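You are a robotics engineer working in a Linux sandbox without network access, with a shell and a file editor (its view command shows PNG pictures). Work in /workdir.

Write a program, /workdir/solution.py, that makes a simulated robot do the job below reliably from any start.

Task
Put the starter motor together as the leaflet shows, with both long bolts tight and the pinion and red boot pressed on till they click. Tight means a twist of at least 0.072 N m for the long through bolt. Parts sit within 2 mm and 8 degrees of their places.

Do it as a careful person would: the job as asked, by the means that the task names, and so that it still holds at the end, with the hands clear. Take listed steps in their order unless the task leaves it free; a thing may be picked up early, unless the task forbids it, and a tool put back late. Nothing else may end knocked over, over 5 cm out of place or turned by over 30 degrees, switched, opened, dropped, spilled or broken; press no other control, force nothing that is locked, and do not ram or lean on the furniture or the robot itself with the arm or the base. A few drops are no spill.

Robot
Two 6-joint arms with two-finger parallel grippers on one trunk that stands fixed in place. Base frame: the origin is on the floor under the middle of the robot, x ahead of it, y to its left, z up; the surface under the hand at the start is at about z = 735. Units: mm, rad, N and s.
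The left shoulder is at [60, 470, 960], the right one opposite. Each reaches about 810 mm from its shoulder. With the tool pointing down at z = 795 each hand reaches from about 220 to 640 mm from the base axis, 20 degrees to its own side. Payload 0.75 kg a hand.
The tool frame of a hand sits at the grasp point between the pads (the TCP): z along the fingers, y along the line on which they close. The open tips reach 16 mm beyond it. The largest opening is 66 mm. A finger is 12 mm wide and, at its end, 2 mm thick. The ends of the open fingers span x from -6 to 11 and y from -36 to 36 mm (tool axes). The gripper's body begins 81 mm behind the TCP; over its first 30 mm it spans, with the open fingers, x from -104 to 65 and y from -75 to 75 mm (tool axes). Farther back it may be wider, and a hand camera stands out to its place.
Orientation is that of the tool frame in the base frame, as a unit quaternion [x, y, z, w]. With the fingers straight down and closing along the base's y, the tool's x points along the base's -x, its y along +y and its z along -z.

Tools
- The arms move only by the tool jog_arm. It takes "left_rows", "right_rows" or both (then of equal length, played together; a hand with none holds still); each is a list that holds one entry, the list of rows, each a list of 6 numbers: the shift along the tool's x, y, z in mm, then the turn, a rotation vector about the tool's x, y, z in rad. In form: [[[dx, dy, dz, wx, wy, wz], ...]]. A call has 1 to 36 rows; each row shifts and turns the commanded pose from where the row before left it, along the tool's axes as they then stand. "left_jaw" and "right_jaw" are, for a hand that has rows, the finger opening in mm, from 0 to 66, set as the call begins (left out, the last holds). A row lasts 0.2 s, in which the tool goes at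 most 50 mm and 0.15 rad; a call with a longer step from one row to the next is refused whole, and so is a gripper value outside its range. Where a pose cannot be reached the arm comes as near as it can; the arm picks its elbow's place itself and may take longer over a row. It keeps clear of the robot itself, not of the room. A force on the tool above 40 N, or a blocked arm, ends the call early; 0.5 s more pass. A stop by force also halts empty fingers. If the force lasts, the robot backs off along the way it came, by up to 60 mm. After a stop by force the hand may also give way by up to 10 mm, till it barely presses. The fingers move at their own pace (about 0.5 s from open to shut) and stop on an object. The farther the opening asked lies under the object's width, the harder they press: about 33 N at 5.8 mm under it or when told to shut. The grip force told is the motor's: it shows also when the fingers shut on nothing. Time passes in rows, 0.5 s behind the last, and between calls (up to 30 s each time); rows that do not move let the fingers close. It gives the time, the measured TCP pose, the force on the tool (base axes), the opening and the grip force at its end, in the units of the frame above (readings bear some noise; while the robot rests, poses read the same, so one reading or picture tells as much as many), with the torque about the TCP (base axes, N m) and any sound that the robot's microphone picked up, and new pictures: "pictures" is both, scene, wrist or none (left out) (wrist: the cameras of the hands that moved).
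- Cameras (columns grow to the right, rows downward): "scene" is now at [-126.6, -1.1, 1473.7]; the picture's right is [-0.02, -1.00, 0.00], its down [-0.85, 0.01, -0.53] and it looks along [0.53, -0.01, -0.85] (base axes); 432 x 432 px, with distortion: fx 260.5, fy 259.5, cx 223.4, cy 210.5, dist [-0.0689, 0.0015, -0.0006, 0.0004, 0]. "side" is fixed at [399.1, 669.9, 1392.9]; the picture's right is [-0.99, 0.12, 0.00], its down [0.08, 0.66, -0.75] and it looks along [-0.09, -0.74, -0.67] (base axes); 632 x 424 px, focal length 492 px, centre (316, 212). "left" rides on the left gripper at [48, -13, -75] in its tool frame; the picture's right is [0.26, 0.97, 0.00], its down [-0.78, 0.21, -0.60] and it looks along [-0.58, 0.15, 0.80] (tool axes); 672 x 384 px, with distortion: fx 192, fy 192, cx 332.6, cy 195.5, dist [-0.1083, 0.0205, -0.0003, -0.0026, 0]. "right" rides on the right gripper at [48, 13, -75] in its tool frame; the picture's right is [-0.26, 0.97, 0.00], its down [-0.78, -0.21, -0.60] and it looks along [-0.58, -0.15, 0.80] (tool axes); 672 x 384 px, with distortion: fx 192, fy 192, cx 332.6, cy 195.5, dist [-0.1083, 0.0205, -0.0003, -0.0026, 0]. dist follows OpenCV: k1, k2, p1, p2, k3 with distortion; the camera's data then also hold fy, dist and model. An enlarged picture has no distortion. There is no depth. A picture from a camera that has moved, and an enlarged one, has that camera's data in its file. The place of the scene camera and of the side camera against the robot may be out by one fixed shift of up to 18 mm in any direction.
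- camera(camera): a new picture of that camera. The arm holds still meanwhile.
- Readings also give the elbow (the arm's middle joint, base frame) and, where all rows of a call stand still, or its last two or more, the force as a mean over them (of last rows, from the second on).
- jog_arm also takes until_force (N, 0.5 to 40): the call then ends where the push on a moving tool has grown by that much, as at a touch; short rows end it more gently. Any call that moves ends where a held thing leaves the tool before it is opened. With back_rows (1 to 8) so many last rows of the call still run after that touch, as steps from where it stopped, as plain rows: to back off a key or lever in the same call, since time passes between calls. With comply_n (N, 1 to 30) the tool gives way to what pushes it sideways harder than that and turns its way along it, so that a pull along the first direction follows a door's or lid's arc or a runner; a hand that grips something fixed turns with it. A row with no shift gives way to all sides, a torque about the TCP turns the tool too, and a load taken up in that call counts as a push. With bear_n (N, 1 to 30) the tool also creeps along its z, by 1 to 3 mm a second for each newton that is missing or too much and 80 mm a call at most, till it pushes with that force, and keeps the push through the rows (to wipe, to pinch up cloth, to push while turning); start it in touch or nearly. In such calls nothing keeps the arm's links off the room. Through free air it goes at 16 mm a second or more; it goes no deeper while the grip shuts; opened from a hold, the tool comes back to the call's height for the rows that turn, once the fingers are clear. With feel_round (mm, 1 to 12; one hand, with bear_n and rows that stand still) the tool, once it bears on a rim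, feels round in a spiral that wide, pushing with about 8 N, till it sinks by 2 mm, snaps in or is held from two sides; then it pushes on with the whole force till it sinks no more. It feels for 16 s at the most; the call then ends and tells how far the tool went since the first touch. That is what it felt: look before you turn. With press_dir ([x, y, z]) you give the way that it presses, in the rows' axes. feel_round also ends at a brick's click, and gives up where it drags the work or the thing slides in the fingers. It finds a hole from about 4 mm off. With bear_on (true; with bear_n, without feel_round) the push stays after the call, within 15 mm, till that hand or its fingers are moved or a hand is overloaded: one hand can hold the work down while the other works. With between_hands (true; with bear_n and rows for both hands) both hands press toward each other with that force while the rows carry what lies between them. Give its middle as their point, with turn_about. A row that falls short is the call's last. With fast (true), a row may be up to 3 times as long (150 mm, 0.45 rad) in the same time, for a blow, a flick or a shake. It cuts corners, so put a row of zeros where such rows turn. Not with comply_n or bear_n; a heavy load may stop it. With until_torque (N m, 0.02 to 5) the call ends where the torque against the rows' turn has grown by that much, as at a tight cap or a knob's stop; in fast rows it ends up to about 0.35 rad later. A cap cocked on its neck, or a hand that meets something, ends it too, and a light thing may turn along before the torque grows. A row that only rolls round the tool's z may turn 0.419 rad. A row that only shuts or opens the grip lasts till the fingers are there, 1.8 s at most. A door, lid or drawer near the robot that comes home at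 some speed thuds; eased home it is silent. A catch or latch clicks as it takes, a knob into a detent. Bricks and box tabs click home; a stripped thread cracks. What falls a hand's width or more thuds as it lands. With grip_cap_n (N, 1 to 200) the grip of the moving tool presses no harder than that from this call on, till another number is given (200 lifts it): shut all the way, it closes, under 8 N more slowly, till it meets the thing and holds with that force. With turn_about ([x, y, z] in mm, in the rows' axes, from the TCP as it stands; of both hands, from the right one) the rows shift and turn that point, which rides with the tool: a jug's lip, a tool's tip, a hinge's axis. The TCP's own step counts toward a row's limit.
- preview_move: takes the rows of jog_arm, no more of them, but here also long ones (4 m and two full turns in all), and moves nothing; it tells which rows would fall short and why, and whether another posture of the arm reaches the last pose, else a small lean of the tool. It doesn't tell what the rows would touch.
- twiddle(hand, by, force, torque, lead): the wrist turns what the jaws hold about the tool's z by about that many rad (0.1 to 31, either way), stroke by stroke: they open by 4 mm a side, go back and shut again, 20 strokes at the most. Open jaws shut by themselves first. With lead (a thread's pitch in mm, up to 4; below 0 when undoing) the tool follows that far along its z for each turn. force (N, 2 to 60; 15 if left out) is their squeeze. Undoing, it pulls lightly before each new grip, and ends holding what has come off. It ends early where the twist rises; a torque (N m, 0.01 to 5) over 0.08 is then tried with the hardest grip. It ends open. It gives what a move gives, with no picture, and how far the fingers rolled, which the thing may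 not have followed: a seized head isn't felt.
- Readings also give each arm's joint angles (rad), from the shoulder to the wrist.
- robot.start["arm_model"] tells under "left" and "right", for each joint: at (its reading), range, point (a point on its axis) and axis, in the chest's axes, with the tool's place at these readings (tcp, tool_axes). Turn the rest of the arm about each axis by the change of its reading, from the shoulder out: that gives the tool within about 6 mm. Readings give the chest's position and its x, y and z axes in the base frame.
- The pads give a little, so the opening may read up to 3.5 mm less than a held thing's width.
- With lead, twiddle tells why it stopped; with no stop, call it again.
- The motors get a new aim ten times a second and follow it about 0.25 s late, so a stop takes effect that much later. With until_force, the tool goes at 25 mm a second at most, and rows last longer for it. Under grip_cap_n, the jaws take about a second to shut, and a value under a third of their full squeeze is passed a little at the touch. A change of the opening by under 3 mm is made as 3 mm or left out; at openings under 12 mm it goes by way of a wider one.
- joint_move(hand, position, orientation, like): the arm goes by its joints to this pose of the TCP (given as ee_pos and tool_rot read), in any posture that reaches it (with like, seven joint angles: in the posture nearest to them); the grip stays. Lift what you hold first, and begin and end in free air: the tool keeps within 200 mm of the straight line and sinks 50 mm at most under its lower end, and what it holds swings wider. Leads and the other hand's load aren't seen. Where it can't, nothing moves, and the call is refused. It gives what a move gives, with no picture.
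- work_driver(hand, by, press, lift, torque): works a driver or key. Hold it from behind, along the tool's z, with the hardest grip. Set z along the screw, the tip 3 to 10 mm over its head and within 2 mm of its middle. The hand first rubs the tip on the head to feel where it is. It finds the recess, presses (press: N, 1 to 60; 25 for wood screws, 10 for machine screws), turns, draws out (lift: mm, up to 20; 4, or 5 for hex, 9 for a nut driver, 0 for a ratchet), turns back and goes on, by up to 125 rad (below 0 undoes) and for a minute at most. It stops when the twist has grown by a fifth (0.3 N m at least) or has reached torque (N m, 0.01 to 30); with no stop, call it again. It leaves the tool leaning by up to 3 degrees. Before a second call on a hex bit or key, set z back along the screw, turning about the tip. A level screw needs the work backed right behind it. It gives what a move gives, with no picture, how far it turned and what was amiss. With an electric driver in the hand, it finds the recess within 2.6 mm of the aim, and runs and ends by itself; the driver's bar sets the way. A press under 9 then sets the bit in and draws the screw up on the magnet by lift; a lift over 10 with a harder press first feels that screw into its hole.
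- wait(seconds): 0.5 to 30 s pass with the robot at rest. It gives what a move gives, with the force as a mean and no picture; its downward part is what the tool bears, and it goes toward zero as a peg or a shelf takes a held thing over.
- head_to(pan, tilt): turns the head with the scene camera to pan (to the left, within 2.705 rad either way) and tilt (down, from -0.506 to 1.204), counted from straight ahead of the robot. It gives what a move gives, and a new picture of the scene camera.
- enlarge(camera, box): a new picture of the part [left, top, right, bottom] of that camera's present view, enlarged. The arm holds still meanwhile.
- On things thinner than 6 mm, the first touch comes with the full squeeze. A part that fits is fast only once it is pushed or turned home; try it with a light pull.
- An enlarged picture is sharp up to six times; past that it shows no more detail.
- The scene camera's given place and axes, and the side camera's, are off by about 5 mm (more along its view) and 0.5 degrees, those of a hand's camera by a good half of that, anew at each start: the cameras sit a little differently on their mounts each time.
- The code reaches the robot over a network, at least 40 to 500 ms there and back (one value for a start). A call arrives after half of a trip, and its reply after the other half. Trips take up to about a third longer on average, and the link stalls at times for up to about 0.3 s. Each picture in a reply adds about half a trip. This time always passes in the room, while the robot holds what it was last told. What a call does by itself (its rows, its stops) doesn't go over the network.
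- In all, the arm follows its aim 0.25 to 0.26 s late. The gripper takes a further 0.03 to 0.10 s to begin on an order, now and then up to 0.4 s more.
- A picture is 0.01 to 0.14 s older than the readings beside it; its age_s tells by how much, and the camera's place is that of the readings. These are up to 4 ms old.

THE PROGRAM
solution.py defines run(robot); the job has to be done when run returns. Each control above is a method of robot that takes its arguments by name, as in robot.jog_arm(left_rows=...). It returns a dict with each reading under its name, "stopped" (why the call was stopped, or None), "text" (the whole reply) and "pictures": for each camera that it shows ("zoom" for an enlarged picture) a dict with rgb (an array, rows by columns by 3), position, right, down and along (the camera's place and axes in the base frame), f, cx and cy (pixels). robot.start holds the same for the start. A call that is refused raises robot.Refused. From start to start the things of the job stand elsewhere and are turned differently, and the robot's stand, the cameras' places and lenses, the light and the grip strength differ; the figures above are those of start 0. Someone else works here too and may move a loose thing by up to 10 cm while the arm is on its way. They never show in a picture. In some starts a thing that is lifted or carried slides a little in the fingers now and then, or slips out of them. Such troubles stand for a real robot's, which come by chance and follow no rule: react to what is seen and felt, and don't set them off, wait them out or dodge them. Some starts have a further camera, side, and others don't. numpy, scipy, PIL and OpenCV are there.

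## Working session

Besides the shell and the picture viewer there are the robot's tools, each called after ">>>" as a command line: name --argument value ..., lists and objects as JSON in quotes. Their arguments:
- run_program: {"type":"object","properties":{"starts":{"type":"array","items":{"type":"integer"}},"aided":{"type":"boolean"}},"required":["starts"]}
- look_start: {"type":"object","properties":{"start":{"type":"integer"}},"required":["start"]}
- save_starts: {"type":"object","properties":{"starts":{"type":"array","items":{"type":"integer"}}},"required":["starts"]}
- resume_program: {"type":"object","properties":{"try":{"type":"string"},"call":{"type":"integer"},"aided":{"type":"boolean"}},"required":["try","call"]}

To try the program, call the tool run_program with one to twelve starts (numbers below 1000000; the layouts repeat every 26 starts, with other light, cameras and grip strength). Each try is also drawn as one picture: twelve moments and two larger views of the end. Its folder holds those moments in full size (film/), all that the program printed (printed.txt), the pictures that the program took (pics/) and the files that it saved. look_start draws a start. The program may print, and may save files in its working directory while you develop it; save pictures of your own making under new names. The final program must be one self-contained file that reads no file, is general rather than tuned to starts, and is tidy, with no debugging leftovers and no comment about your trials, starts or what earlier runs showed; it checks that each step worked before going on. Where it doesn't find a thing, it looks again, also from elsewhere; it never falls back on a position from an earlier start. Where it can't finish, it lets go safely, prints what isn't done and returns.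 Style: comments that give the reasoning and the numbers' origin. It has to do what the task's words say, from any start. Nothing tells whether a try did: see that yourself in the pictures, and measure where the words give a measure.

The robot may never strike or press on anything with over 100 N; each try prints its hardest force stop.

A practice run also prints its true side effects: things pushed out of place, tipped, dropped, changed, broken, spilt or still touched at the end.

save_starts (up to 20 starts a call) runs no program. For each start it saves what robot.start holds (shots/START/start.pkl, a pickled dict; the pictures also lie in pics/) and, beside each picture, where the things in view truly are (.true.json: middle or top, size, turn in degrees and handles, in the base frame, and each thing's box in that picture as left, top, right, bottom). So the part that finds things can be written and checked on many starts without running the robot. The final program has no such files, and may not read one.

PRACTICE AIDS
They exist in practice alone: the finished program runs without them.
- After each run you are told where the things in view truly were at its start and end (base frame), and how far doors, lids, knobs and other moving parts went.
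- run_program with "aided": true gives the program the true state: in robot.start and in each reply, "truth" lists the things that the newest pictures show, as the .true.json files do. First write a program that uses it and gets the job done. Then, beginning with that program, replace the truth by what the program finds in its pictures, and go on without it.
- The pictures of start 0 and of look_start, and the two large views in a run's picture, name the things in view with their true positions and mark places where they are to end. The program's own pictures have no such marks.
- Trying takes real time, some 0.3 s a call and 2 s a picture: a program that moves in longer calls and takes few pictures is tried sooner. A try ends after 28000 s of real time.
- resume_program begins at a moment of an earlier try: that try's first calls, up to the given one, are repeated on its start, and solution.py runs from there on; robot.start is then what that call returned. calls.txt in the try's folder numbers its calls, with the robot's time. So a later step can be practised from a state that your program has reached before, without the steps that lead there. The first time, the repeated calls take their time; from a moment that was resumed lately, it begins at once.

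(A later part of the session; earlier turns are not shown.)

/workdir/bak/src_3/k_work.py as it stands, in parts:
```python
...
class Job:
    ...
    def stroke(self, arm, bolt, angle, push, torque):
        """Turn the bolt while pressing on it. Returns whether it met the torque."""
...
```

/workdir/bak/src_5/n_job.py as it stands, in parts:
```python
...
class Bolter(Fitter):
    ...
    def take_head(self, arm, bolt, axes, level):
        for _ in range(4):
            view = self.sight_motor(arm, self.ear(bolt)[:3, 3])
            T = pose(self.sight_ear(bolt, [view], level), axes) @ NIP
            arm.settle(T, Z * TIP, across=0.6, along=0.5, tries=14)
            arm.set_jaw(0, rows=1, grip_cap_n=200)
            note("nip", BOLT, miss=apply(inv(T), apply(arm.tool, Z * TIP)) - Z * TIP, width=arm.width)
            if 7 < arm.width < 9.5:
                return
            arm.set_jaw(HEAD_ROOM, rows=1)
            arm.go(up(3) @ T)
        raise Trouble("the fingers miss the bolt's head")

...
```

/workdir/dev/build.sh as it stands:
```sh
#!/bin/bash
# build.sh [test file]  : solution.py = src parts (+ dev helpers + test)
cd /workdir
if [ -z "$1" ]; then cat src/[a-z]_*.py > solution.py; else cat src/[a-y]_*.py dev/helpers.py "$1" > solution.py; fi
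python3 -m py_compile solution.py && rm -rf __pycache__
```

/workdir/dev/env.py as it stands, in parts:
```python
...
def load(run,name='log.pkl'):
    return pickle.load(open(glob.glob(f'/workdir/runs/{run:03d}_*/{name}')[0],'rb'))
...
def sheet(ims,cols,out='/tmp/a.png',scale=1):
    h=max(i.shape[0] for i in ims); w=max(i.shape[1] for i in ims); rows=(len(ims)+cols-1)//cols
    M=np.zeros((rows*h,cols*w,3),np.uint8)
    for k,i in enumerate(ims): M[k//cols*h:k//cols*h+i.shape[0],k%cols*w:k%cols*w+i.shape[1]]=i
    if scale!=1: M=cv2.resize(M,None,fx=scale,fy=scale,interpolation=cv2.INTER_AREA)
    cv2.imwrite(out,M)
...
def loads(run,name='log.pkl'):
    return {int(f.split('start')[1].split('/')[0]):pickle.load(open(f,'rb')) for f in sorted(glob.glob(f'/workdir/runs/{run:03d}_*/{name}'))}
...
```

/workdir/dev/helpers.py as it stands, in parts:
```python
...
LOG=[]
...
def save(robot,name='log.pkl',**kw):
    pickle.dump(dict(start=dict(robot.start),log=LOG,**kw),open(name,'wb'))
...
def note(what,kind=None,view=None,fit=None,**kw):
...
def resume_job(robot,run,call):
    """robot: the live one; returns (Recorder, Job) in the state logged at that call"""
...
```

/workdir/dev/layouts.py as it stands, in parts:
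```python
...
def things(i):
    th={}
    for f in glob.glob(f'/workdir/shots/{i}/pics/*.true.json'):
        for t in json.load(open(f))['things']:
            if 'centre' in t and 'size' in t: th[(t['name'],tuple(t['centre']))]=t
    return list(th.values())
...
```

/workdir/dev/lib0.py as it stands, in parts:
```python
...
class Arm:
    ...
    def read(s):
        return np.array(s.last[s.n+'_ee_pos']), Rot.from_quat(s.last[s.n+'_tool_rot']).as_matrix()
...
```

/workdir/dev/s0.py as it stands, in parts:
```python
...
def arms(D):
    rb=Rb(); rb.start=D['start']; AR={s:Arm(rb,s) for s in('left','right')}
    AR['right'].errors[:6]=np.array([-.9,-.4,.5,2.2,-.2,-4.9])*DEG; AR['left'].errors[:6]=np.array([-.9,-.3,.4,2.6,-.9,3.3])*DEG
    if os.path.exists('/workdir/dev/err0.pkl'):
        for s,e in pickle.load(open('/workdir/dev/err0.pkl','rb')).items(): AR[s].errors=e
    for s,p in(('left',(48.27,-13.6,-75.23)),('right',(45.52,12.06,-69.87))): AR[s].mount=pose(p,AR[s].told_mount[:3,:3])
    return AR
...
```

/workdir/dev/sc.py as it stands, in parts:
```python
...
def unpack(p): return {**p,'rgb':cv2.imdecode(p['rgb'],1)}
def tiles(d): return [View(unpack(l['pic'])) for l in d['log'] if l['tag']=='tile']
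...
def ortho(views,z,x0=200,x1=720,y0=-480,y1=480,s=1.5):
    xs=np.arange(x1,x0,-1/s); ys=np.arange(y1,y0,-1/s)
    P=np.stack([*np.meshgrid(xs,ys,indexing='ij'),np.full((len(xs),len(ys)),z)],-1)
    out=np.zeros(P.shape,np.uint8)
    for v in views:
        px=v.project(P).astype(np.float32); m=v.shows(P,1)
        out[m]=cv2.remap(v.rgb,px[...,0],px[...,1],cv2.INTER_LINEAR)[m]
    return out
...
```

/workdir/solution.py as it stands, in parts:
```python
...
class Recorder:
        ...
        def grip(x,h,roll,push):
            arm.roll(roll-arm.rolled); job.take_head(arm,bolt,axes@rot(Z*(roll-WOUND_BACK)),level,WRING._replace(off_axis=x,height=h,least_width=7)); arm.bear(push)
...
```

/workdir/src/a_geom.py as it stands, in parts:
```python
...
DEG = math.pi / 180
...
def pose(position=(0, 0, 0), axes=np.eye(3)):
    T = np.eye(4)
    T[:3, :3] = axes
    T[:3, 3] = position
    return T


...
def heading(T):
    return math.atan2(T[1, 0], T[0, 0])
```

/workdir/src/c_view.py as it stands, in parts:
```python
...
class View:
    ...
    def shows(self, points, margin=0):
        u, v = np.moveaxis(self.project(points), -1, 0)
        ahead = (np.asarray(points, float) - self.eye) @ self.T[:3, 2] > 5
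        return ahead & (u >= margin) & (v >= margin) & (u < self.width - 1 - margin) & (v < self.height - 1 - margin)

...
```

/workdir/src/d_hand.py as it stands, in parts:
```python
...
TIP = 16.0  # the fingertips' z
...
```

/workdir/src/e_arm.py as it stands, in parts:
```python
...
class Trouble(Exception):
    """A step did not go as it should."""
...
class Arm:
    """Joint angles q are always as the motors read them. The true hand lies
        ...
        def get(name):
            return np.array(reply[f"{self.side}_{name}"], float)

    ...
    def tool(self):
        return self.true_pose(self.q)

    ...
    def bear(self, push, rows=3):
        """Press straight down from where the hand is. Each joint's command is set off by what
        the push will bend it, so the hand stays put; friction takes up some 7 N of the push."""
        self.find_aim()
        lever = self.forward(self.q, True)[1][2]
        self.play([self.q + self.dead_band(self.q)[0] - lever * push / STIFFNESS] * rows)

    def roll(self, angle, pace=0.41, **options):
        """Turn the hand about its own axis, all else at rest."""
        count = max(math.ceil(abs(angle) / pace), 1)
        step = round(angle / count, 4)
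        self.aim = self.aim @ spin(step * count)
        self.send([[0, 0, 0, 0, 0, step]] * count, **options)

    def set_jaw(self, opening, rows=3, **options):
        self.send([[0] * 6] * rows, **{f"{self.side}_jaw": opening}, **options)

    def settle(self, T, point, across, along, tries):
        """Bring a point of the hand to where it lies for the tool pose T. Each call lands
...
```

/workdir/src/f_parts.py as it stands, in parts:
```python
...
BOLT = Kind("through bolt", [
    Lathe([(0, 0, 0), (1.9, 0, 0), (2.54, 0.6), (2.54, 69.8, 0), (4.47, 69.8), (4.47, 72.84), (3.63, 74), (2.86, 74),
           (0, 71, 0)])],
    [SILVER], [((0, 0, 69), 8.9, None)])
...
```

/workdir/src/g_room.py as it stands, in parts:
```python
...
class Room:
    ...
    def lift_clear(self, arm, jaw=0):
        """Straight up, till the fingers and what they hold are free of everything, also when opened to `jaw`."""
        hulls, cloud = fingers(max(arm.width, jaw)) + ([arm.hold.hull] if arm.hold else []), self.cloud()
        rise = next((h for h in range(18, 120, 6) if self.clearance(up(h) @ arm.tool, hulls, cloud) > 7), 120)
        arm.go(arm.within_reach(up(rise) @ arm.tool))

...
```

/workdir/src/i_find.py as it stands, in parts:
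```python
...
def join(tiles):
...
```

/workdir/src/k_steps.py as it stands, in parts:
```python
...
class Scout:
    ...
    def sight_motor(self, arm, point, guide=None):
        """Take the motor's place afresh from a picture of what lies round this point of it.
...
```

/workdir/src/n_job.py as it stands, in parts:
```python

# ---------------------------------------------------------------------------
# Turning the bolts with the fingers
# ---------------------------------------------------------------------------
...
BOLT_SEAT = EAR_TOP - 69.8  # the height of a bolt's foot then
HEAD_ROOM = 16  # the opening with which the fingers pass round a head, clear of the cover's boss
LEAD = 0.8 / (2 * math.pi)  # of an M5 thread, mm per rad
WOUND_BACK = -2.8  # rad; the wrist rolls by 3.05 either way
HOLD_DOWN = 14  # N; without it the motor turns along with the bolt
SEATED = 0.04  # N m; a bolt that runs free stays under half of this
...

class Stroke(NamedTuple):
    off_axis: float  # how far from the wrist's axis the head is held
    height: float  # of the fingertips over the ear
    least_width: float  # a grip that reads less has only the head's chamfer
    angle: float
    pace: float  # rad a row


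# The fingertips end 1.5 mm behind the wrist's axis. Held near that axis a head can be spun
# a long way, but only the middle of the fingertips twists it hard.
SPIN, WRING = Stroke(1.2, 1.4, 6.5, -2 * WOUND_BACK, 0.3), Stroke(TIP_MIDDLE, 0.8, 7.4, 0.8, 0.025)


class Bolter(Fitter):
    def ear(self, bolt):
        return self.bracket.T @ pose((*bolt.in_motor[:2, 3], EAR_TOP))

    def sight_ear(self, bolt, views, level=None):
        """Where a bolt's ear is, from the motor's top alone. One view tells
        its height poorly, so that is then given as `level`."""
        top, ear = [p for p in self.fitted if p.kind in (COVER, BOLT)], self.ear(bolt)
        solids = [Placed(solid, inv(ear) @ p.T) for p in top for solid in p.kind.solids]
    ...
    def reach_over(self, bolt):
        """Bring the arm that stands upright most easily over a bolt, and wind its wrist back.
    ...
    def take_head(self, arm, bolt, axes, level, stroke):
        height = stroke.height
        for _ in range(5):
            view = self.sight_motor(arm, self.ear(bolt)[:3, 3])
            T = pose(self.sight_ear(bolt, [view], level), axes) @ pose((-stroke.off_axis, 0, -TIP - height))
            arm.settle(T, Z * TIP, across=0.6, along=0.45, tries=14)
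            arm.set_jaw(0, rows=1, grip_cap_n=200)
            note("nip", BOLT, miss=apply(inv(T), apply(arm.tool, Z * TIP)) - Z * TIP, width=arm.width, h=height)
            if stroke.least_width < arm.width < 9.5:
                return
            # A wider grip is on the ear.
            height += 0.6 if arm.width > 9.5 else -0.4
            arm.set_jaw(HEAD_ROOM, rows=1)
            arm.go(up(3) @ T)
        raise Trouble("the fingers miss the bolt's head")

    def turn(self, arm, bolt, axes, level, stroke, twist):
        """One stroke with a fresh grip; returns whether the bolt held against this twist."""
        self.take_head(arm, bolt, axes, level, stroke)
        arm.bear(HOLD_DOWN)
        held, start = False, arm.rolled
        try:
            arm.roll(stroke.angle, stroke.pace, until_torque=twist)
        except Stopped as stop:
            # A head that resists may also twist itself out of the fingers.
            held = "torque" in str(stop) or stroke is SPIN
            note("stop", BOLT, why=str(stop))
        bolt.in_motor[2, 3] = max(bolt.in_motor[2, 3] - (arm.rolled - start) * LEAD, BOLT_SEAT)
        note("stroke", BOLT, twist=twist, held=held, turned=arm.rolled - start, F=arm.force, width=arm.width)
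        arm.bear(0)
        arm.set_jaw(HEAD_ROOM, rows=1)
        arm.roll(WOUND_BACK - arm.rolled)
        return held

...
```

```bash
cd /workdir; rm -f /tmp/a.png; cat > /tmp/q.py <<'EOF'
exec(open('/workdir/dev/rd.py').read().split("if __name__")[0])
import re
seen={}
for f in sorted(glob.glob('/workdir/runs/0*/log.pkl'))[::-1]:
    s=int(f.split('start')[1].split('/')[0])
    if s in seen: continue
    try: d=pickle.load(open(f,'rb'))
    except Exception: continue
    g=[max(e['reply'].get('left_grip_force',0),e['reply'].get('right_grip_force',0)) for e in d.get('log',[]) if isinstance(e,dict) and e.get('tag')=='call' and 'reply' in e]
    if g and max(g)>15: seen[s]=round(float(np.sort(g)[-3]),1)
print(seen)
d=pickle.load(open('/workdir/runs/053_start27/log.pkl','rb'))
E=[e for e in d['log'] if e['tag']=='note' and e['what']=='ear']
ims=[cv2.resize(unpack(E[i]['pic'])['rgb'],None,fx=1,fy=1) for i in (0,3)]
a=np.hstack(ims)
b=cv2.imread('/workdir/start0/pics/000_side.png')[...,::-1]; c=cv2.imread('/workdir/start0/pics/000_scene.png')[...,::-1]
row=np.zeros((432,a.shape[1],3),np.uint8); row[:424,:632]=b; row[:,640:640+432]=c
cv2.imwrite('/tmp/a.png',np.vstack([a,row])[...,::-1])
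import json
for t in json.load(open('/workdir/shots/0/pics/000_scene.true.json')) if 0 else []: pass
EOF
python3 /tmp/q.py; cat dev/layouts.py; ls shots/0 shots/0/pics; cat dev/sc.py | head -40; cat dev/env.py | head -60
```

```text
{27: 33.5, 39: 33.8, 32: 33.8, 29: 23.5, 26: 33.6, 16: 28.8, 2: 24.4, 4: 33.3, 0: 33.5}
import pickle, numpy as np, cv2, json, glob
def things(i):
    th={}
    for f in glob.glob(f'/workdir/shots/{i}/pics/*.true.json'):
        for t in json.load(open(f))['things']:
            if 'centre' in t and 'size' in t: th[(t['name'],tuple(t['centre']))]=t
    return list(th.values())
if __name__=='__main__':
  S=0.42
  tiles=[]
  for i in range(26):
    im=np.full((int(520*S),int(900*S),3),255,np.uint8)
    def px(p): return (int((450-p[1])*S),int((680-p[0])*S))
    for t in sorted(things(i),key=lambda t:-t['size'][0]*t['size'][1]):
        c=np.array(t['centre'][:2]); a=np.radians(t.get('yaw',0)); sx,sy,sz=t['size']
        if t.get('tilt',0)>60: sx=sz
        R=np.array([[np.cos(a),-np.sin(a)],[np.sin(a),np.cos(a)]])
        pts=np.array([px(c+R@[x*sx/2,y*sy/2]) for x,y in((1,1),(1,-1),(-1,-1),(-1,1))])
        n=t['name']
        col={'boot':(0,0,255),'pinion':(255,0,0),'armature':(0,128,255),'housing':(0,0,0),'cover':(0,160,0),'brush':(200,0,200)}.get(n.split()[-1],(150,150,150))
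        if col==(150,150,150): cv2.polylines(im,[pts],True,col,1)
        else: cv2.fillPoly(im,[pts],col)
        if t.get('tilt',0) not in (0,) and 'boot' not in n: cv2.putText(im,str(t.get('tilt')),px(c+[-25,0]),0,0.35,(0,0,255))
    for sy in (470,-470): cv2.circle(im,px([60,sy]),int(600*S),(200,220,200),1)
    cv2.putText(im,str(i),(2,14),0,0.5,(0,0,0)); cv2.rectangle(im,(0,0),im.shape[1::-1],(0,0,0))
    tiles.append(im)
  tiles+= [tiles[0]*0]*2
  cv2.imwrite('/tmp/a.png',np.vstack([np.hstack(tiles[k:k+4]) for k in range(0,28,4)]))
shots/0:
pics
start.pkl

shots/0/pics:
000_left.json
000_left.png
000_left.true.json
000_right.json
000_right.png
000_right.true.json
000_scene.json
000_scene.png
000_scene.true.json
000_side.json
000_side.png
000_side.true.json
exec(open('/workdir/dev/env.py').read()); sys.path.append('/workdir/dev')
def unpack(p): return {**p,'rgb':cv2.imdecode(p['rgb'],1)}
def tiles(d): return [View(unpack(l['pic'])) for l in d['log'] if l['tag']=='tile']
def full(d): return [View(unpack(l['pic'])) for l in d['log'] if l['tag']=='scene'][0]
def ortho(views,z,x0=200,x1=720,y0=-480,y1=480,s=1.5):
    xs=np.arange(x1,x0,-1/s); ys=np.arange(y1,y0,-1/s)
    P=np.stack([*np.meshgrid(xs,ys,indexing='ij'),np.full((len(xs),len(ys)),z)],-1)
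    out=np.zeros(P.shape,np.uint8)
    for v in views:
        px=v.project(P).astype(np.float32); m=v.shows(P,1)
        out[m]=cv2.remap(v.rgb,px[...,0],px[...,1],cv2.INTER_LINEAR)[m]
    return out
exec(open('/workdir/dev/helpers.py').read())
def mosaic(views,s=1.5):
    eye=views[0].eye; x1,y1=720,500
    f=s*(eye[2]-745)
    rgb=ortho(views,745,x0=200,x1=x1,y0=-y1,y1=y1,s=s)
    return View(dict(rgb=rgb,f=f,cx=(y1-eye[1])*s,cy=(x1-eye[0])*s),pose(eye,np.c_[-Y,-X,-Z]))
def true_parts(truth):
    out=truth_parts(truth)
    for p in out:
        t=p.truth
        if t.get('tilt'):
            p.T=pose(t['centre'])@spin((t['yaw'])*DEG)@pose(axes=rot(Y*t['tilt']*DEG))@pose(-p.kind.middle)
    return out
def silhouette(view,body):
    px=view.project(apply(body[1],surface(body[0],6))); lo=np.maximum(px.min(0)-2,0).astype(int); hi=np.minimum(px.max(0)+3,[view.width,view.height]).astype(int)
    g=np.stack(np.meshgrid(np.arange(lo[0],hi[0]),np.arange(lo[1],hi[1])),-1).reshape(-1,2)
    return g[np.isfinite(depth_along([body],view.eye,view.rays(g)))]
"""exec all src parts into this namespace"""
import glob, pickle, sys, os, time
for _f in sorted(glob.glob('/workdir/src/[a-y]_*.py')):
    exec(compile(open(_f).read(), _f, 'exec'))
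np.set_printoptions(precision=2,suppress=True,linewidth=170)
def load(run,name='log.pkl'):
    return pickle.load(open(glob.glob(f'/workdir/runs/{run:03d}_*/{name}')[0],'rb'))
def draw(view,bodies,k=2,others=(),pitch=None,crop=None,cols=((0,255,0),(255,0,255),(0,255,255),(255,128,0))):
    im=cv2.resize(view.rgb[...,::-1],None,fx=k,fy=k,interpolation=cv2.INTER_CUBIC)
    allp=[]
    for i,(solids,T) in enumerate(bodies):
        p,t=visible_edges(solids,T,view,pitch or 4/view.scale(T[:3,3]),[b for j,b in enumerate(bodies) if j!=i]+list(others))
        px=(view.project(apply(T,p))+0.5)*k-0.5; allp.append(px)
        for u,v in px: cv2.circle(im,(int(u*16),int(v*16)),10,cols[i%len(cols)],-1,cv2.LINE_AA,4)
    if crop is not None and len(allp[0]):
        c=(allp[0].min(0)+allp[0].max(0))/2
        return cv2.getRectSubPix(im,crop,(float(int(c[0])),float(int(c[1]))))
    return im
def sheet(ims,cols,out='/tmp/a.png',scale=1):
    h=max(i.shape[0] for i in ims); w=max(i.shape[1] for i in ims); rows=(len(ims)+cols-1)//cols
    M=np.zeros((rows*h,cols*w,3),np.uint8)
    for k,i in enumerate(ims): M[k//cols*h:k//cols*h+i.shape[0],k%cols*w:k%cols*w+i.shape[1]]=i
    if scale!=1: M=cv2.resize(M,None,fx=scale,fy=scale,interpolation=cv2.INTER_AREA)
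    cv2.imwrite(out,M)
def label(im,s):
    cv2.putText(im,str(s),(2,13),0,0.45,(0,0,0),3); cv2.putText(im,str(s),(2,13),0,0.45,(0,255,255),1); return im
def loads(run,name='log.pkl'):
    return {int(f.split('start')[1].split('/')[0]):pickle.load(open(f,'rb')) for f in sorted(glob.glob(f'/workdir/runs/{run:03d}_*/{name}'))}
PAL=[(255,0,0),(0,160,0),(0,0,255),(200,0,200),(0,160,200),(90,90,90),(200,160,0),(0,0,0)]
def plot(series,xr,yr,w=330,h=240,title=''):
    im=np.full((h,w,3),255,np.uint8); f=lambda x,y:(int((x-xr[0])/(xr[1]-xr[0])*w),int(h-(y-yr[0])/(yr[1]-yr[0])*h))
    def ticks(r):
        s=10**np.floor(np.log10((r[1]-r[0])/3)); s*=[1,2,5][int(np.searchsorted([2,5],(r[1]-r[0])/3/s,'right'))]; return np.arange(np.ceil(r[0]/s),r[1]/s)*s
    for x in ticks(xr): cv2.line(im,f(x,yr[0]),f(x,yr[1]),(215,)*3); cv2.putText(im,'%g'%x,(f(x,0)[0],h-3),0,.33,(0,0,0))
    for y in ticks(yr): cv2.line(im,f(xr[0],y),f(xr[1],y),(215,)*3); cv2.putText(im,'%g'%y,(1,f(0,y)[1]),0,.33,(0,0,0))
    for k,s in enumerate(series):
        for x,y in s: cv2.circle(im,f(x,y),2,PAL[k%8],-1)
    cv2.putText(im,title,(30,12),0,.4,(0,0,0)); cv2.rectangle(im,(0,0),(w-1,h-1),(0,0,0)); return im
```

View /tmp/a.png

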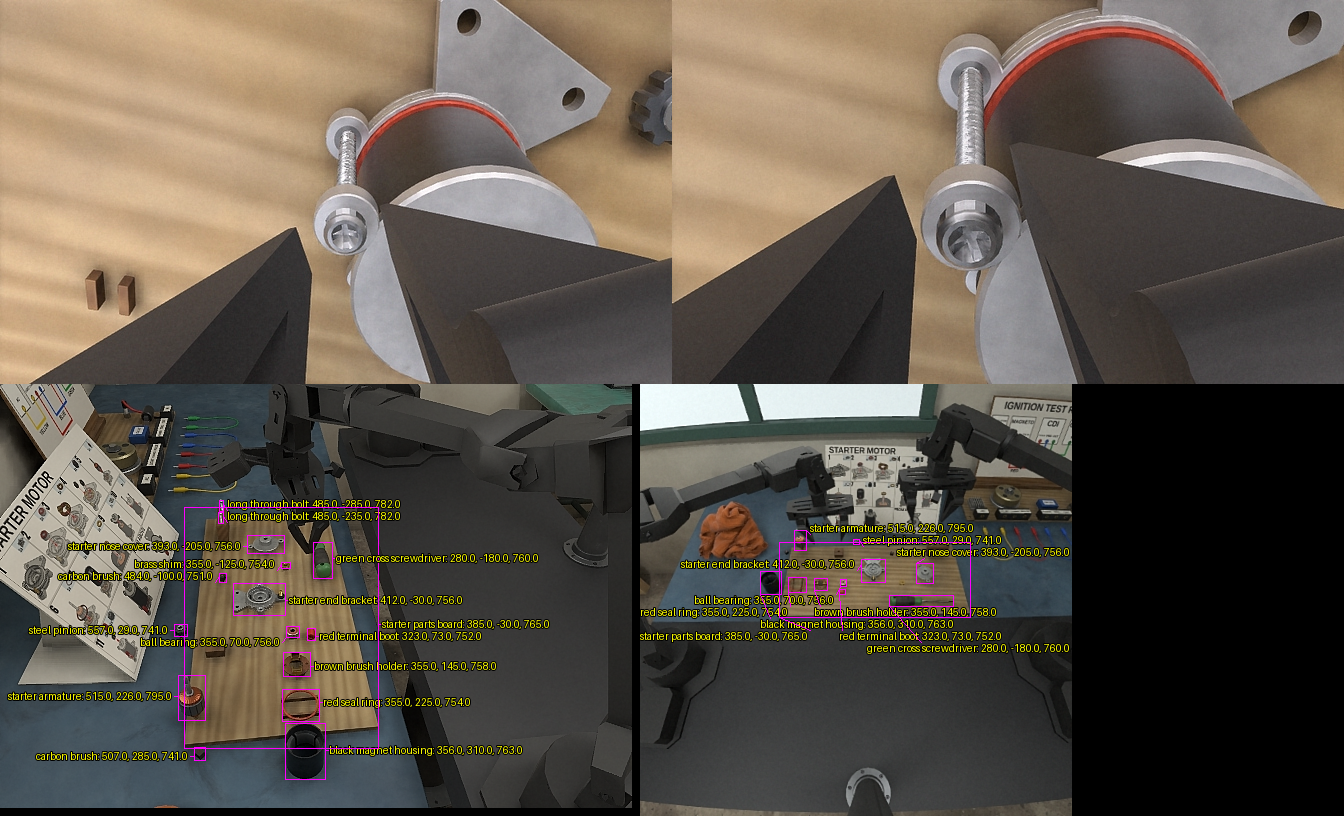

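```bash
cd /workdir; rm -f /tmp/a.png; cat > /tmp/q.py <<'EOF'
exec(open('/workdir/dev/rd.py').read().split("if __name__")[0])
from layouts import things
o=''
for i in range(26):
    th=things(i); s=[t for t in th if 'screwdr' in t['name']]; b=[t for t in th if 'bracket' in t['name']]
    if i==0: print(s)
    o+='%d:%s y%.0f b%s; '%(i,tuple(int(v) for v in s[0]['centre'][:2]) if s else None,s[0]['yaw'] if s else 0,tuple(int(v) for v in b[0]['centre'][:2]) if b else None)
print(o)
D=loads(47); ims=[]
for s in (27,39,32):
    d=D[s]; V=tiles(d)[:12]; th=[t for t in things(s%26) if 'screwdr' in t['name']][0]; c=np.array(th['centre'])
    V=[v for v in V if v.shows(c,5)]
    im=ortho(tiles(d)[:9],755,x0=c[0]-50,x1=c[0]+50,y0=c[1]-130,y1=c[1]+130,s=2.5); ims.append(im[...,::-1])
d=pickle.load(open('/workdir/runs/053_start27/log.pkl','rb'))
E=[e for e in d['log'] if e['tag']=='note' and e['what']=='ear']
r=unpack(E[3]['pic'])['rgb']; ims.append(cv2.resize(r[160:285,200:460],None,fx=2,fy=2,interpolation=cv2.INTER_CUBIC)[...,::-1])
sheet(ims,2)
EOF
python3 /tmp/q.py
```

```text
[{'name': 'green cross screwdriver', 'centre': [280.0, -180.0, 760.0], 'size': [204.0, 34.0, 31.0], 'yaw': -90.0, 'tilt': 0, 'foot_top_z': [745.0, 776.0], 'handles': [[280.0, -124.0, 760.0]], 'box': [120, -22, 232, 37]}]
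0:(280, -180) y-90 b(412, -30); 1:None y0 b(362, -130); 2:(280, -130) y-90 b(412, 20); 3:None y0 b(363, -87); 4:(271, -190) y-91 b(406, -43); 5:(280, -280) y-90 b(412, -130); 6:(319, -138) y-88 b(446, 15); 7:(230, -180) y-90 b(362, -30); 8:(314, -136) y-89 b(443, 16); 9:(280, -130) y-90 b(412, 20); 10:(218, -220) y-89 b(347, -68); 11:(230, -80) y-90 b(362, 70); 12:(280, -130) y-90 b(412, 20); 13:(337, -277) y-89 b(467, -124); 14:(288, -193) y-89 b(417, -40); 15:(230, -80) y-90 b(362, 70); 16:(217, -120) y-89 b(345, 33); 17:(280, -180) y-90 b(412, -30); 18:(280, -80) y-90 b(412, 70); 19:(223, -170) y-90 b(357, -22); 20:(230, -230) y-90 b(362, -80); 21:(280, -280) y-90 b(412, -130); 22:(230, -130) y-90 b(362, 20); 23:None y0 b(362, -80); 24:(211, -276) y-91 b(347, -129); 25:(280, -130) y-90 b(412, 20); Traceback (most recent call last):
  File "/tmp/q.py", line 11, in <module>
    d=D[s]; V=tiles(d)[:12]; th=[t for t in things(s%26) if 'screwdr' in t['name']][0]; c=np.array(th['centre'])
                                ~~~~~~~~~~~~~~~~~~~~~~~~~~~~~~~~~~~~~~~~~~~~~~~~~~~^^^
IndexError: list index out of range
```

View /tmp/a.png

```text
The path /tmp/a.png does not exist. Please provide a valid path.
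```

```bash
cd /workdir; rm -f /tmp/a.png; cat > /tmp/q.py <<'EOF'
exec(open('/workdir/dev/rd.py').read().split("if __name__")[0])
from layouts import things
D=loads(47); ims=[]
for s,c in ((16,(217,-120)),(39,(337,-277)),(32,(319,-138))):
    d=D[s]; n0=[e['n'] for e in d['log'] if e['tag']=='tile']; k=next(i for i in range(1,len(n0)) if n0[i]>n0[i-1]+1)
    im=ortho(tiles(d)[:k],755,x0=c[0]-50,x1=c[0]+50,y0=c[1]-130,y1=c[1]+130,s=2.5); ims.append(im[...,::-1])
d=pickle.load(open('/workdir/runs/053_start27/log.pkl','rb'))
E=[e for e in d['log'] if e['tag']=='note' and e['what']=='ear']
r=unpack(E[3]['pic'])['rgb']; ims.append(cv2.resize(r[160:285,200:460],None,fx=2,fy=2,interpolation=cv2.INTER_CUBIC)[...,::-1])
sheet(ims,2)
EOF
python3 /tmp/q.py
```

```text
(no output)
```

View /tmp/a.png

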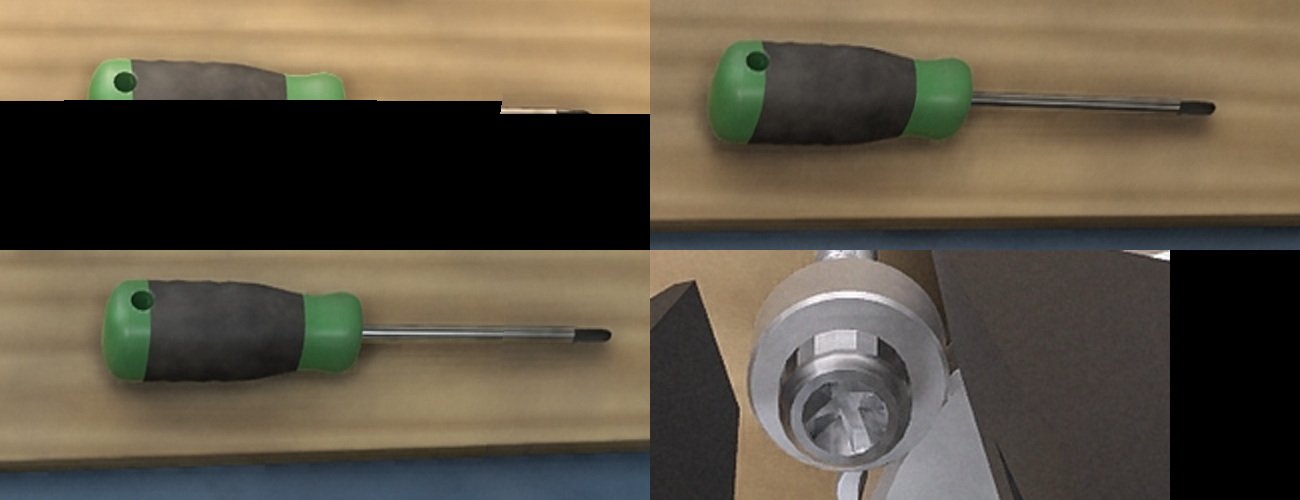

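```bash
cd /workdir; cat > dev/x1.py <<'EOF'
def run(robot):
    robot,job=resume_job(robot,'047_start27',665)
    try:
        arm=job.arms[1]; bolts=[p for p in job.fitted if p.kind is BOLT]; bolt=bolts[1]
        arm.bear(0); arm.set_jaw(16,rows=1); job.room.lift_clear(arm)
        def theta():
            r=robot._r.camera(camera=arm.side); tr=r['truth']; tr=tr['things'] if isinstance(tr,dict) else tr
            b=min((t for t in tr if 'bolt' in t['name']),key=lambda t:np.linalg.norm(np.array(t['centre'])-bolt.centre)); m=[t for t in tr if 'cover' in t['name']][0]
            return (m['yaw']-b['yaw'])%360
        arm,axes,level=job.reach_over(bolt)
        def place(x,h):
            view=job.sight_motor(arm,job.ear(bolt)[:3,3])
            T=pose(job.sight_ear(bolt,[view],level),axes)@pose((-x,0,-TIP-h)); arm.settle(T,Z*TIP,across=0.6,along=0.45,tries=8)
        def shut(): arm.set_jaw(0,rows=1,grip_cap_n=23)
        def release(): arm.bear(0,2); arm.set_jaw(16,rows=1); arm.roll(-2.8-arm.rolled)
        for name,x,push,pace,a,n in (('A',2.5,14,.1,.8,4),('slow',2.5,14,.007,.25,2),('p28',2.5,28,.1,.8,3),('long',2,14,.2,2.4,2),('shutroll',2.5,14,.1,.8,3),('x5',5,24,.1,1.0,2),('A',2.5,14,.1,.8,2)):
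            o=name; place(x,.8)
            for k in range(n):
                try:
                    if name=='shutroll': arm.roll(a,pace,right_jaw=0.,grip_cap_n=23); w=arm.width; g=arm.reply['right_grip_force']
                    else: shut(); w=arm.width; g=arm.reply['right_grip_force']; arm.bear(push,2); arm.roll(a,pace)
                except Stopped as s: o+=' L'
                o+=' %.0f(w%.1f)'%(theta(),w); release()
            print(o,'g%.0f m%.0f'%(g,heading(job.bracket.T)/DEG),robot.clock)
    except Exception as e: print(traceback.format_exc()[-700:])
    save(robot)
EOF
dev/build.sh dev/x1.py
```

```text
(no output)
```

>>> resume_program --try "047_start27" --call 665 --aided true

```text
start 27: the program ran to its end; ended at 1358 s after 166 calls; force stops 0; side effects: none; picture: runs/054_start27/film.png
truly, at the start (base frame, mm): starter end bracket middle [362.0, -130.0, 756.0], turned -90.0 degrees; ball bearing middle [305.0, -30.0, 756.0], turned -90.0 degrees; brown brush holder middle [305.0, 45.0, 758.0], turned -90.0 degrees; carbon brush middle [440.0, -104.0, 751.0], turned 103.0 degrees; carbon brush middle [348.0, 59.0, 751.0], turned -168.0 degrees; starter armature middle [453.0, 163.0, 795.0], turned 9.0 degrees; red seal ring middle [305.0, 125.0, 754.0], turned -90.0 degrees; black magnet housing middle [434.0, 62.0, 773.0], turned 50.0 degrees; brass shim middle [305.0, -225.0, 754.0], turned -90.0 degrees; starter nose cover middle [334.0, -319.0, 756.0], turned 142.0 degrees; long through bolt middle [435.0, -335.0, 782.0], turned -90.0 degrees; long through bolt middle [435.0, -385.0, 782.0], turned -90.0 degrees; steel pinion middle [414.0, -205.0, 751.0], turned -99.0 degrees; red terminal boot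 middle [454.0, -285.0, 752.0], turned 146.0 degrees; starter parts board middle [335.0, -130.0, 765.0], turned -90.0 degrees; green cross screwdriver middle [230.0, -280.0, 760.0], turned -90.0 degrees
truly, at the end (base frame, mm): starter end bracket middle [376.0, -152.0, 756.0], turned -100.0 degrees; red seal ring middle [374.0, -151.0, 757.0], turned 64.0 degrees; black magnet housing middle [374.0, -151.0, 787.0], turned 85.0 degrees; starter nose cover middle [374.0, -151.0, 822.0], turned 80.0 degrees; long through bolt middle [380.0, -118.0, 788.0], turned -115.0 degrees; steel pinion middle [414.0, -205.0, 751.0], turned -99.0 degrees; red terminal boot middle [453.0, -284.0, 753.0], turned 137.0 degrees; starter parts board middle [335.0, -130.0, 765.0], turned -90.0 degrees; green cross screwdriver middle [230.0, -280.0, 760.0], turned -90.0 degrees; starter leaflet middle [643.0, -96.0, 868.0], turned -97.0 degrees; orange work shirt middle [539.0, 395.0, 781.0], its own corners (two of the hem, then the upper outer ends) [[499.0, 435.0, 737.0], [433.0, 361.0, 737.0], [555.0, 335.0, 736.0], [463.0, 502.0, 736.0]], the middle of its top edge [540.0, 397.0, 737.0], 12% lying open
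A 151(w7.8) 155(w8.0) 159(w7.4) L 161(w7.6) g26 m-17 1192.0
slow 169(w7.8) 173(w7.9) g25 m-12 1225.0
p28 191(w7.9) 193(w7.9) L 193(w7.8) g25 m-12 1257.0
long L 193(w7.6) 194(w7.7) g23 m-13 1290.7
shutroll 194(w7.9) 194(w7.8) 193(w7.7) g25 m-8 1315.2
x5 195(w7.8) 196(w7.6) g24 m-9 1339.0
A 196(w7.8) 195(w7.4) g25 m-9 1357.7
```

```bash
cd /workdir; python3 - <<'EOF'
s=open('src/n_job.py').read()
a=s.index('HOLD_DOWN = 14'); b=s.index('class Bolter')
s=s[:a]+'''

class Stroke(NamedTuple):
    off_axis: float  # how far from the wrist's axis the head is held
    height: float  # of the fingertips over the ear
    angle: float
    pace: float  # rad a row
    push: float  # N; without it the motor turns along with the bolt
    twist: float = 0  # N m at which the stroke ends


# The fingertips end 1.5 mm behind the wrist's axis: a head that is held near that axis can be spun
# a long way. A bolt that runs free takes under 0.02 N m.
SPIN = Stroke(1.2, 1.4, -2 * WOUND_BACK, 0.3, 14, 0.04)
TEST = Stroke(2.5, 0.8, 0.8, 0.04, 14, 0.04)
# The twist grows by 0.076 N m a rad, so a bolt is tight 0.95 rad past its seat. A weak grip slips just
# short of that, but with the cover pressed down hard it gets to 1.5 rad.
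WRING = Stroke(3, 0.8, 0.7, 0.04, 28)


'''+s[b:]
s=s.replace('''            if stroke.least_width < arm.width < 9.5:
                return
            # A wider grip is on the ear.''','''            if 7 < arm.width < 9.5:
                return
            # A wider grip is on the ear, a narrower one on the head's chamfer.''')
a=s.index('    def turn(self, arm'); b=s.index('# ---------------------------------------------------------------------------\n# The whole job')
s=s[:a]+'''    def turn(self, arm, bolt, axes, level, stroke):
        """One stroke with a fresh grip. Returns why it ended early, or None."""
        self.take_head(arm, bolt, axes, level, stroke)
        arm.bear(stroke.push, 2)
        ended, start = None, arm.rolled
        try:
            arm.roll(stroke.angle, stroke.pace, **({"until_torque": stroke.twist} if stroke.twist else {}))
        except Stopped as stop:
            ended = "held" if "torque" in str(stop) else "slipped"
        bolt.in_motor[2, 3] = max(bolt.in_motor[2, 3] - (arm.rolled - start) * LEAD, BOLT_SEAT)
        note("stroke", BOLT, twist=stroke.twist, ended=ended, turned=arm.rolled - start, F=arm.force, width=arm.width, z=arm.tool[2, 3] - level - TIP)
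        arm.bear(0, 2)
        arm.set_jaw(HEAD_ROOM, rows=1)
        arm.roll(WOUND_BACK - arm.rolled)
        return ended

    def turn_bolt(self, bolt, till_tight):
        """Spin a bolt down to its seat, some seven strokes. If it is to be tight, it has to
        hold against a test there, and is then wrung on by 2 rad or till the fingers slip."""
        arm, axes, level = self.reach_over(bolt)
        turn = functools.partial(self.turn, arm, bolt, axes, level)
        for _ in range(16):
            if turn(SPIN) and (not till_tight or turn(TEST) == "held"):
                break
        else:
            raise Trouble("a bolt does not come down on its seat")
        wrung = (None for _ in range(6) if not turn(WRING))
        if till_tight and len(list(itertools.islice(wrung, 3))) < 3:
            raise Trouble("the fingers keep slipping off a bolt")
        self.room.lift_clear(arm)


'''+s[b:]
open('src/n_job.py','w').write(s)
EOF
cat > dev/x1.py <<'EOF'
def run(robot):
    robot,job=resume_job(robot,'047_start27',665)
    try:
        arm=job.arms[1]; bolts=[p for p in job.fitted if p.kind is BOLT]
        arm.bear(0); arm.set_jaw(16,rows=1); job.room.lift_clear(arm)
        def theta(arm,bolt):
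            r=robot._r.camera(camera=arm.side); tr=r['truth']; tr=tr['things'] if isinstance(tr,dict) else tr
            b=min((t for t in tr if 'bolt' in t['name']),key=lambda t:np.linalg.norm(np.array(t['centre'])-bolt.centre)); m=[t for t in tr if 'cover' in t['name']][0]
            return 'th%.0f m%.0f'%((m['yaw']-b['yaw'])%360,m['yaw'])
        old=job.turn; cap=[22]; sj=Arm.set_jaw
        def set_jaw(self,o,rows=3,**k):
            if 'grip_cap_n' in k: k['grip_cap_n']=cap[0]
            return sj(self,o,rows,**k)
        Arm.set_jaw=set_jaw; last=[None]
        def turn(arm,bolt,axes,level,stroke):
            k=len(LOG); h=old(arm,bolt,axes,level,stroke); N=[e for e in LOG[k:] if e['tag']=='note']; last[0]=(arm,bolt,axes,level)
            print(cap[0],stroke.push,stroke.twist,h,' '.join('w%.1f'%e['width'] if e['what']=='nip' else 'd%.2f F%.0f z%.1f'%(e['turned'],e['F'][2],e['z']) if e['what']=='stroke' else '' for e in N).replace('  ',' '),theta(arm,bolt),[e['reply']['heard'] for e in LOG[k:] if e['tag']=='call' and 'heard' in e['reply']] or '')
            return h
        job.turn=turn; lift=job.room.lift_clear
        for b in bolts[::-1]:
            cap[0]=22; job.room.lift_clear=lambda *a: None; job.turn_bolt(b,True); job.room.lift_clear=lift
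            cap[0]=200
            for s in [TEST._replace(push=10,twist=0,pace=.08)]*2+[TEST._replace(push=10,twist=.07)]+[WRING]*(2 if b is bolts[1] else 0): turn(*last[0],s)
            lift(last[0][0])
    except Exception as e: print(traceback.format_exc()[-700:])
    save(robot)
EOF
dev/build.sh dev/x1.py
```

```text
(no output)
```

>>> resume_program --try "047_start27" --call 665 --aided true

```text
start 27: the program ran to its end; ended at 1463 s after 235 calls; force stops 0; side effects: none; picture: runs/055_start27/film.png
truly, at the start (base frame, mm): starter end bracket middle [362.0, -130.0, 756.0], turned -90.0 degrees; ball bearing middle [305.0, -30.0, 756.0], turned -90.0 degrees; brown brush holder middle [305.0, 45.0, 758.0], turned -90.0 degrees; carbon brush middle [440.0, -104.0, 751.0], turned 103.0 degrees; carbon brush middle [348.0, 59.0, 751.0], turned -168.0 degrees; starter armature middle [453.0, 163.0, 795.0], turned 9.0 degrees; red seal ring middle [305.0, 125.0, 754.0], turned -90.0 degrees; black magnet housing middle [434.0, 62.0, 773.0], turned 50.0 degrees; brass shim middle [305.0, -225.0, 754.0], turned -90.0 degrees; starter nose cover middle [334.0, -319.0, 756.0], turned 142.0 degrees; long through bolt middle [435.0, -335.0, 782.0], turned -90.0 degrees; long through bolt middle [435.0, -385.0, 782.0], turned -90.0 degrees; steel pinion middle [414.0, -205.0, 751.0], turned -99.0 degrees; red terminal boot middle [454.0, -285.0, 752.0], turned 146.0 degrees; starter parts board middle [335.0, -130.0, 765.0], turned -90.0 degrees; green cross screwdriver middle [230.0, -280.0, 760.0], turned -90.0 degrees
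truly, at the end (base frame, mm): starter end bracket middle [373.0, -144.0, 756.0], turned -105.0 degrees; starter armature middle [371.0, -144.0, 798.0], turned -75.0 degrees; red seal ring middle [371.0, -144.0, 757.0], turned 59.0 degrees; black magnet housing middle [370.0, -144.0, 787.0], turned 80.0 degrees; starter nose cover middle [370.0, -144.0, 822.0], turned 75.0 degrees; long through bolt middle [379.0, -111.0, 788.0], turned -132.0 degrees; long through bolt middle [362.0, -177.0, 788.0], turned -106.0 degrees; steel pinion middle [414.0, -205.0, 751.0], turned -99.0 degrees; red terminal boot middle [453.0, -284.0, 753.0], turned 137.0 degrees; starter parts board middle [335.0, -130.0, 765.0], turned -90.0 degrees; green cross screwdriver middle [230.0, -280.0, 760.0], turned -90.0 degrees; starter leaflet middle [643.0, -96.0, 868.0], turned -97.0 degrees; orange work shirt middle [539.0, 395.0, 781.0], its own corners (two of the hem, then the upper outer ends) [[499.0, 435.0, 737.0], [433.0, 361.0, 737.0], [555.0, 335.0, 736.0], [463.0, 502.0, 736.0]], the middle of its top edge [540.0, 397.0, 737.0], 12% lying open
22 14 0.04 slipped  w7.9 d1.45 F3 z0.9 th149 m76 
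22 14 0.04 held  w8.0 d0.04 F2 z0.8 th151 m76 
22 28 0 None  w8.0 d0.69 F23 z1.2 th185 m77 
22 28 0 None  w8.0 d0.69 F24 z1.2 th189 m77 
22 28 0 None  w8.0 d0.69 F24 z1.4 th192 m77 
200 10 0 None  w7.7 d0.79 F6 z0.9 th198 m77 
200 10 0 None  w7.7 d0.79 F4 z1.1 th201 m77 
200 10 0.07 held  w7.4 d0.03 F2 z1.7 th201 m77 
200 28 0 None  w7.7 d0.69 F22 z1.3 th207 m77 
200 28 0 None  w7.4 d0.69 F28 z1.6 th207 m76 
22 14 0.04 held  w7.4 d0.27 F1 z1.6 th134 m77 
22 14 0.04 held  w8.0 d0.03 F4 z1.6 th132 m77 
22 28 0 None  w7.4 d0.69 F27 z1.6 th152 m76 
22 28 0 None  w7.6 d0.69 F25 z1.7 th155 m76 
22 28 0 None  w8.0 d0.70 F24 z0.9 th173 m76 
200 10 0 None  w7.7 d0.79 F3 z0.8 th180 m75 
200 10 0 None  w7.4 d0.80 F8 z1.7 th181 m75 
200 10 0.07 held  w7.4 d0.25 F3 z1.4 th181 m75
```

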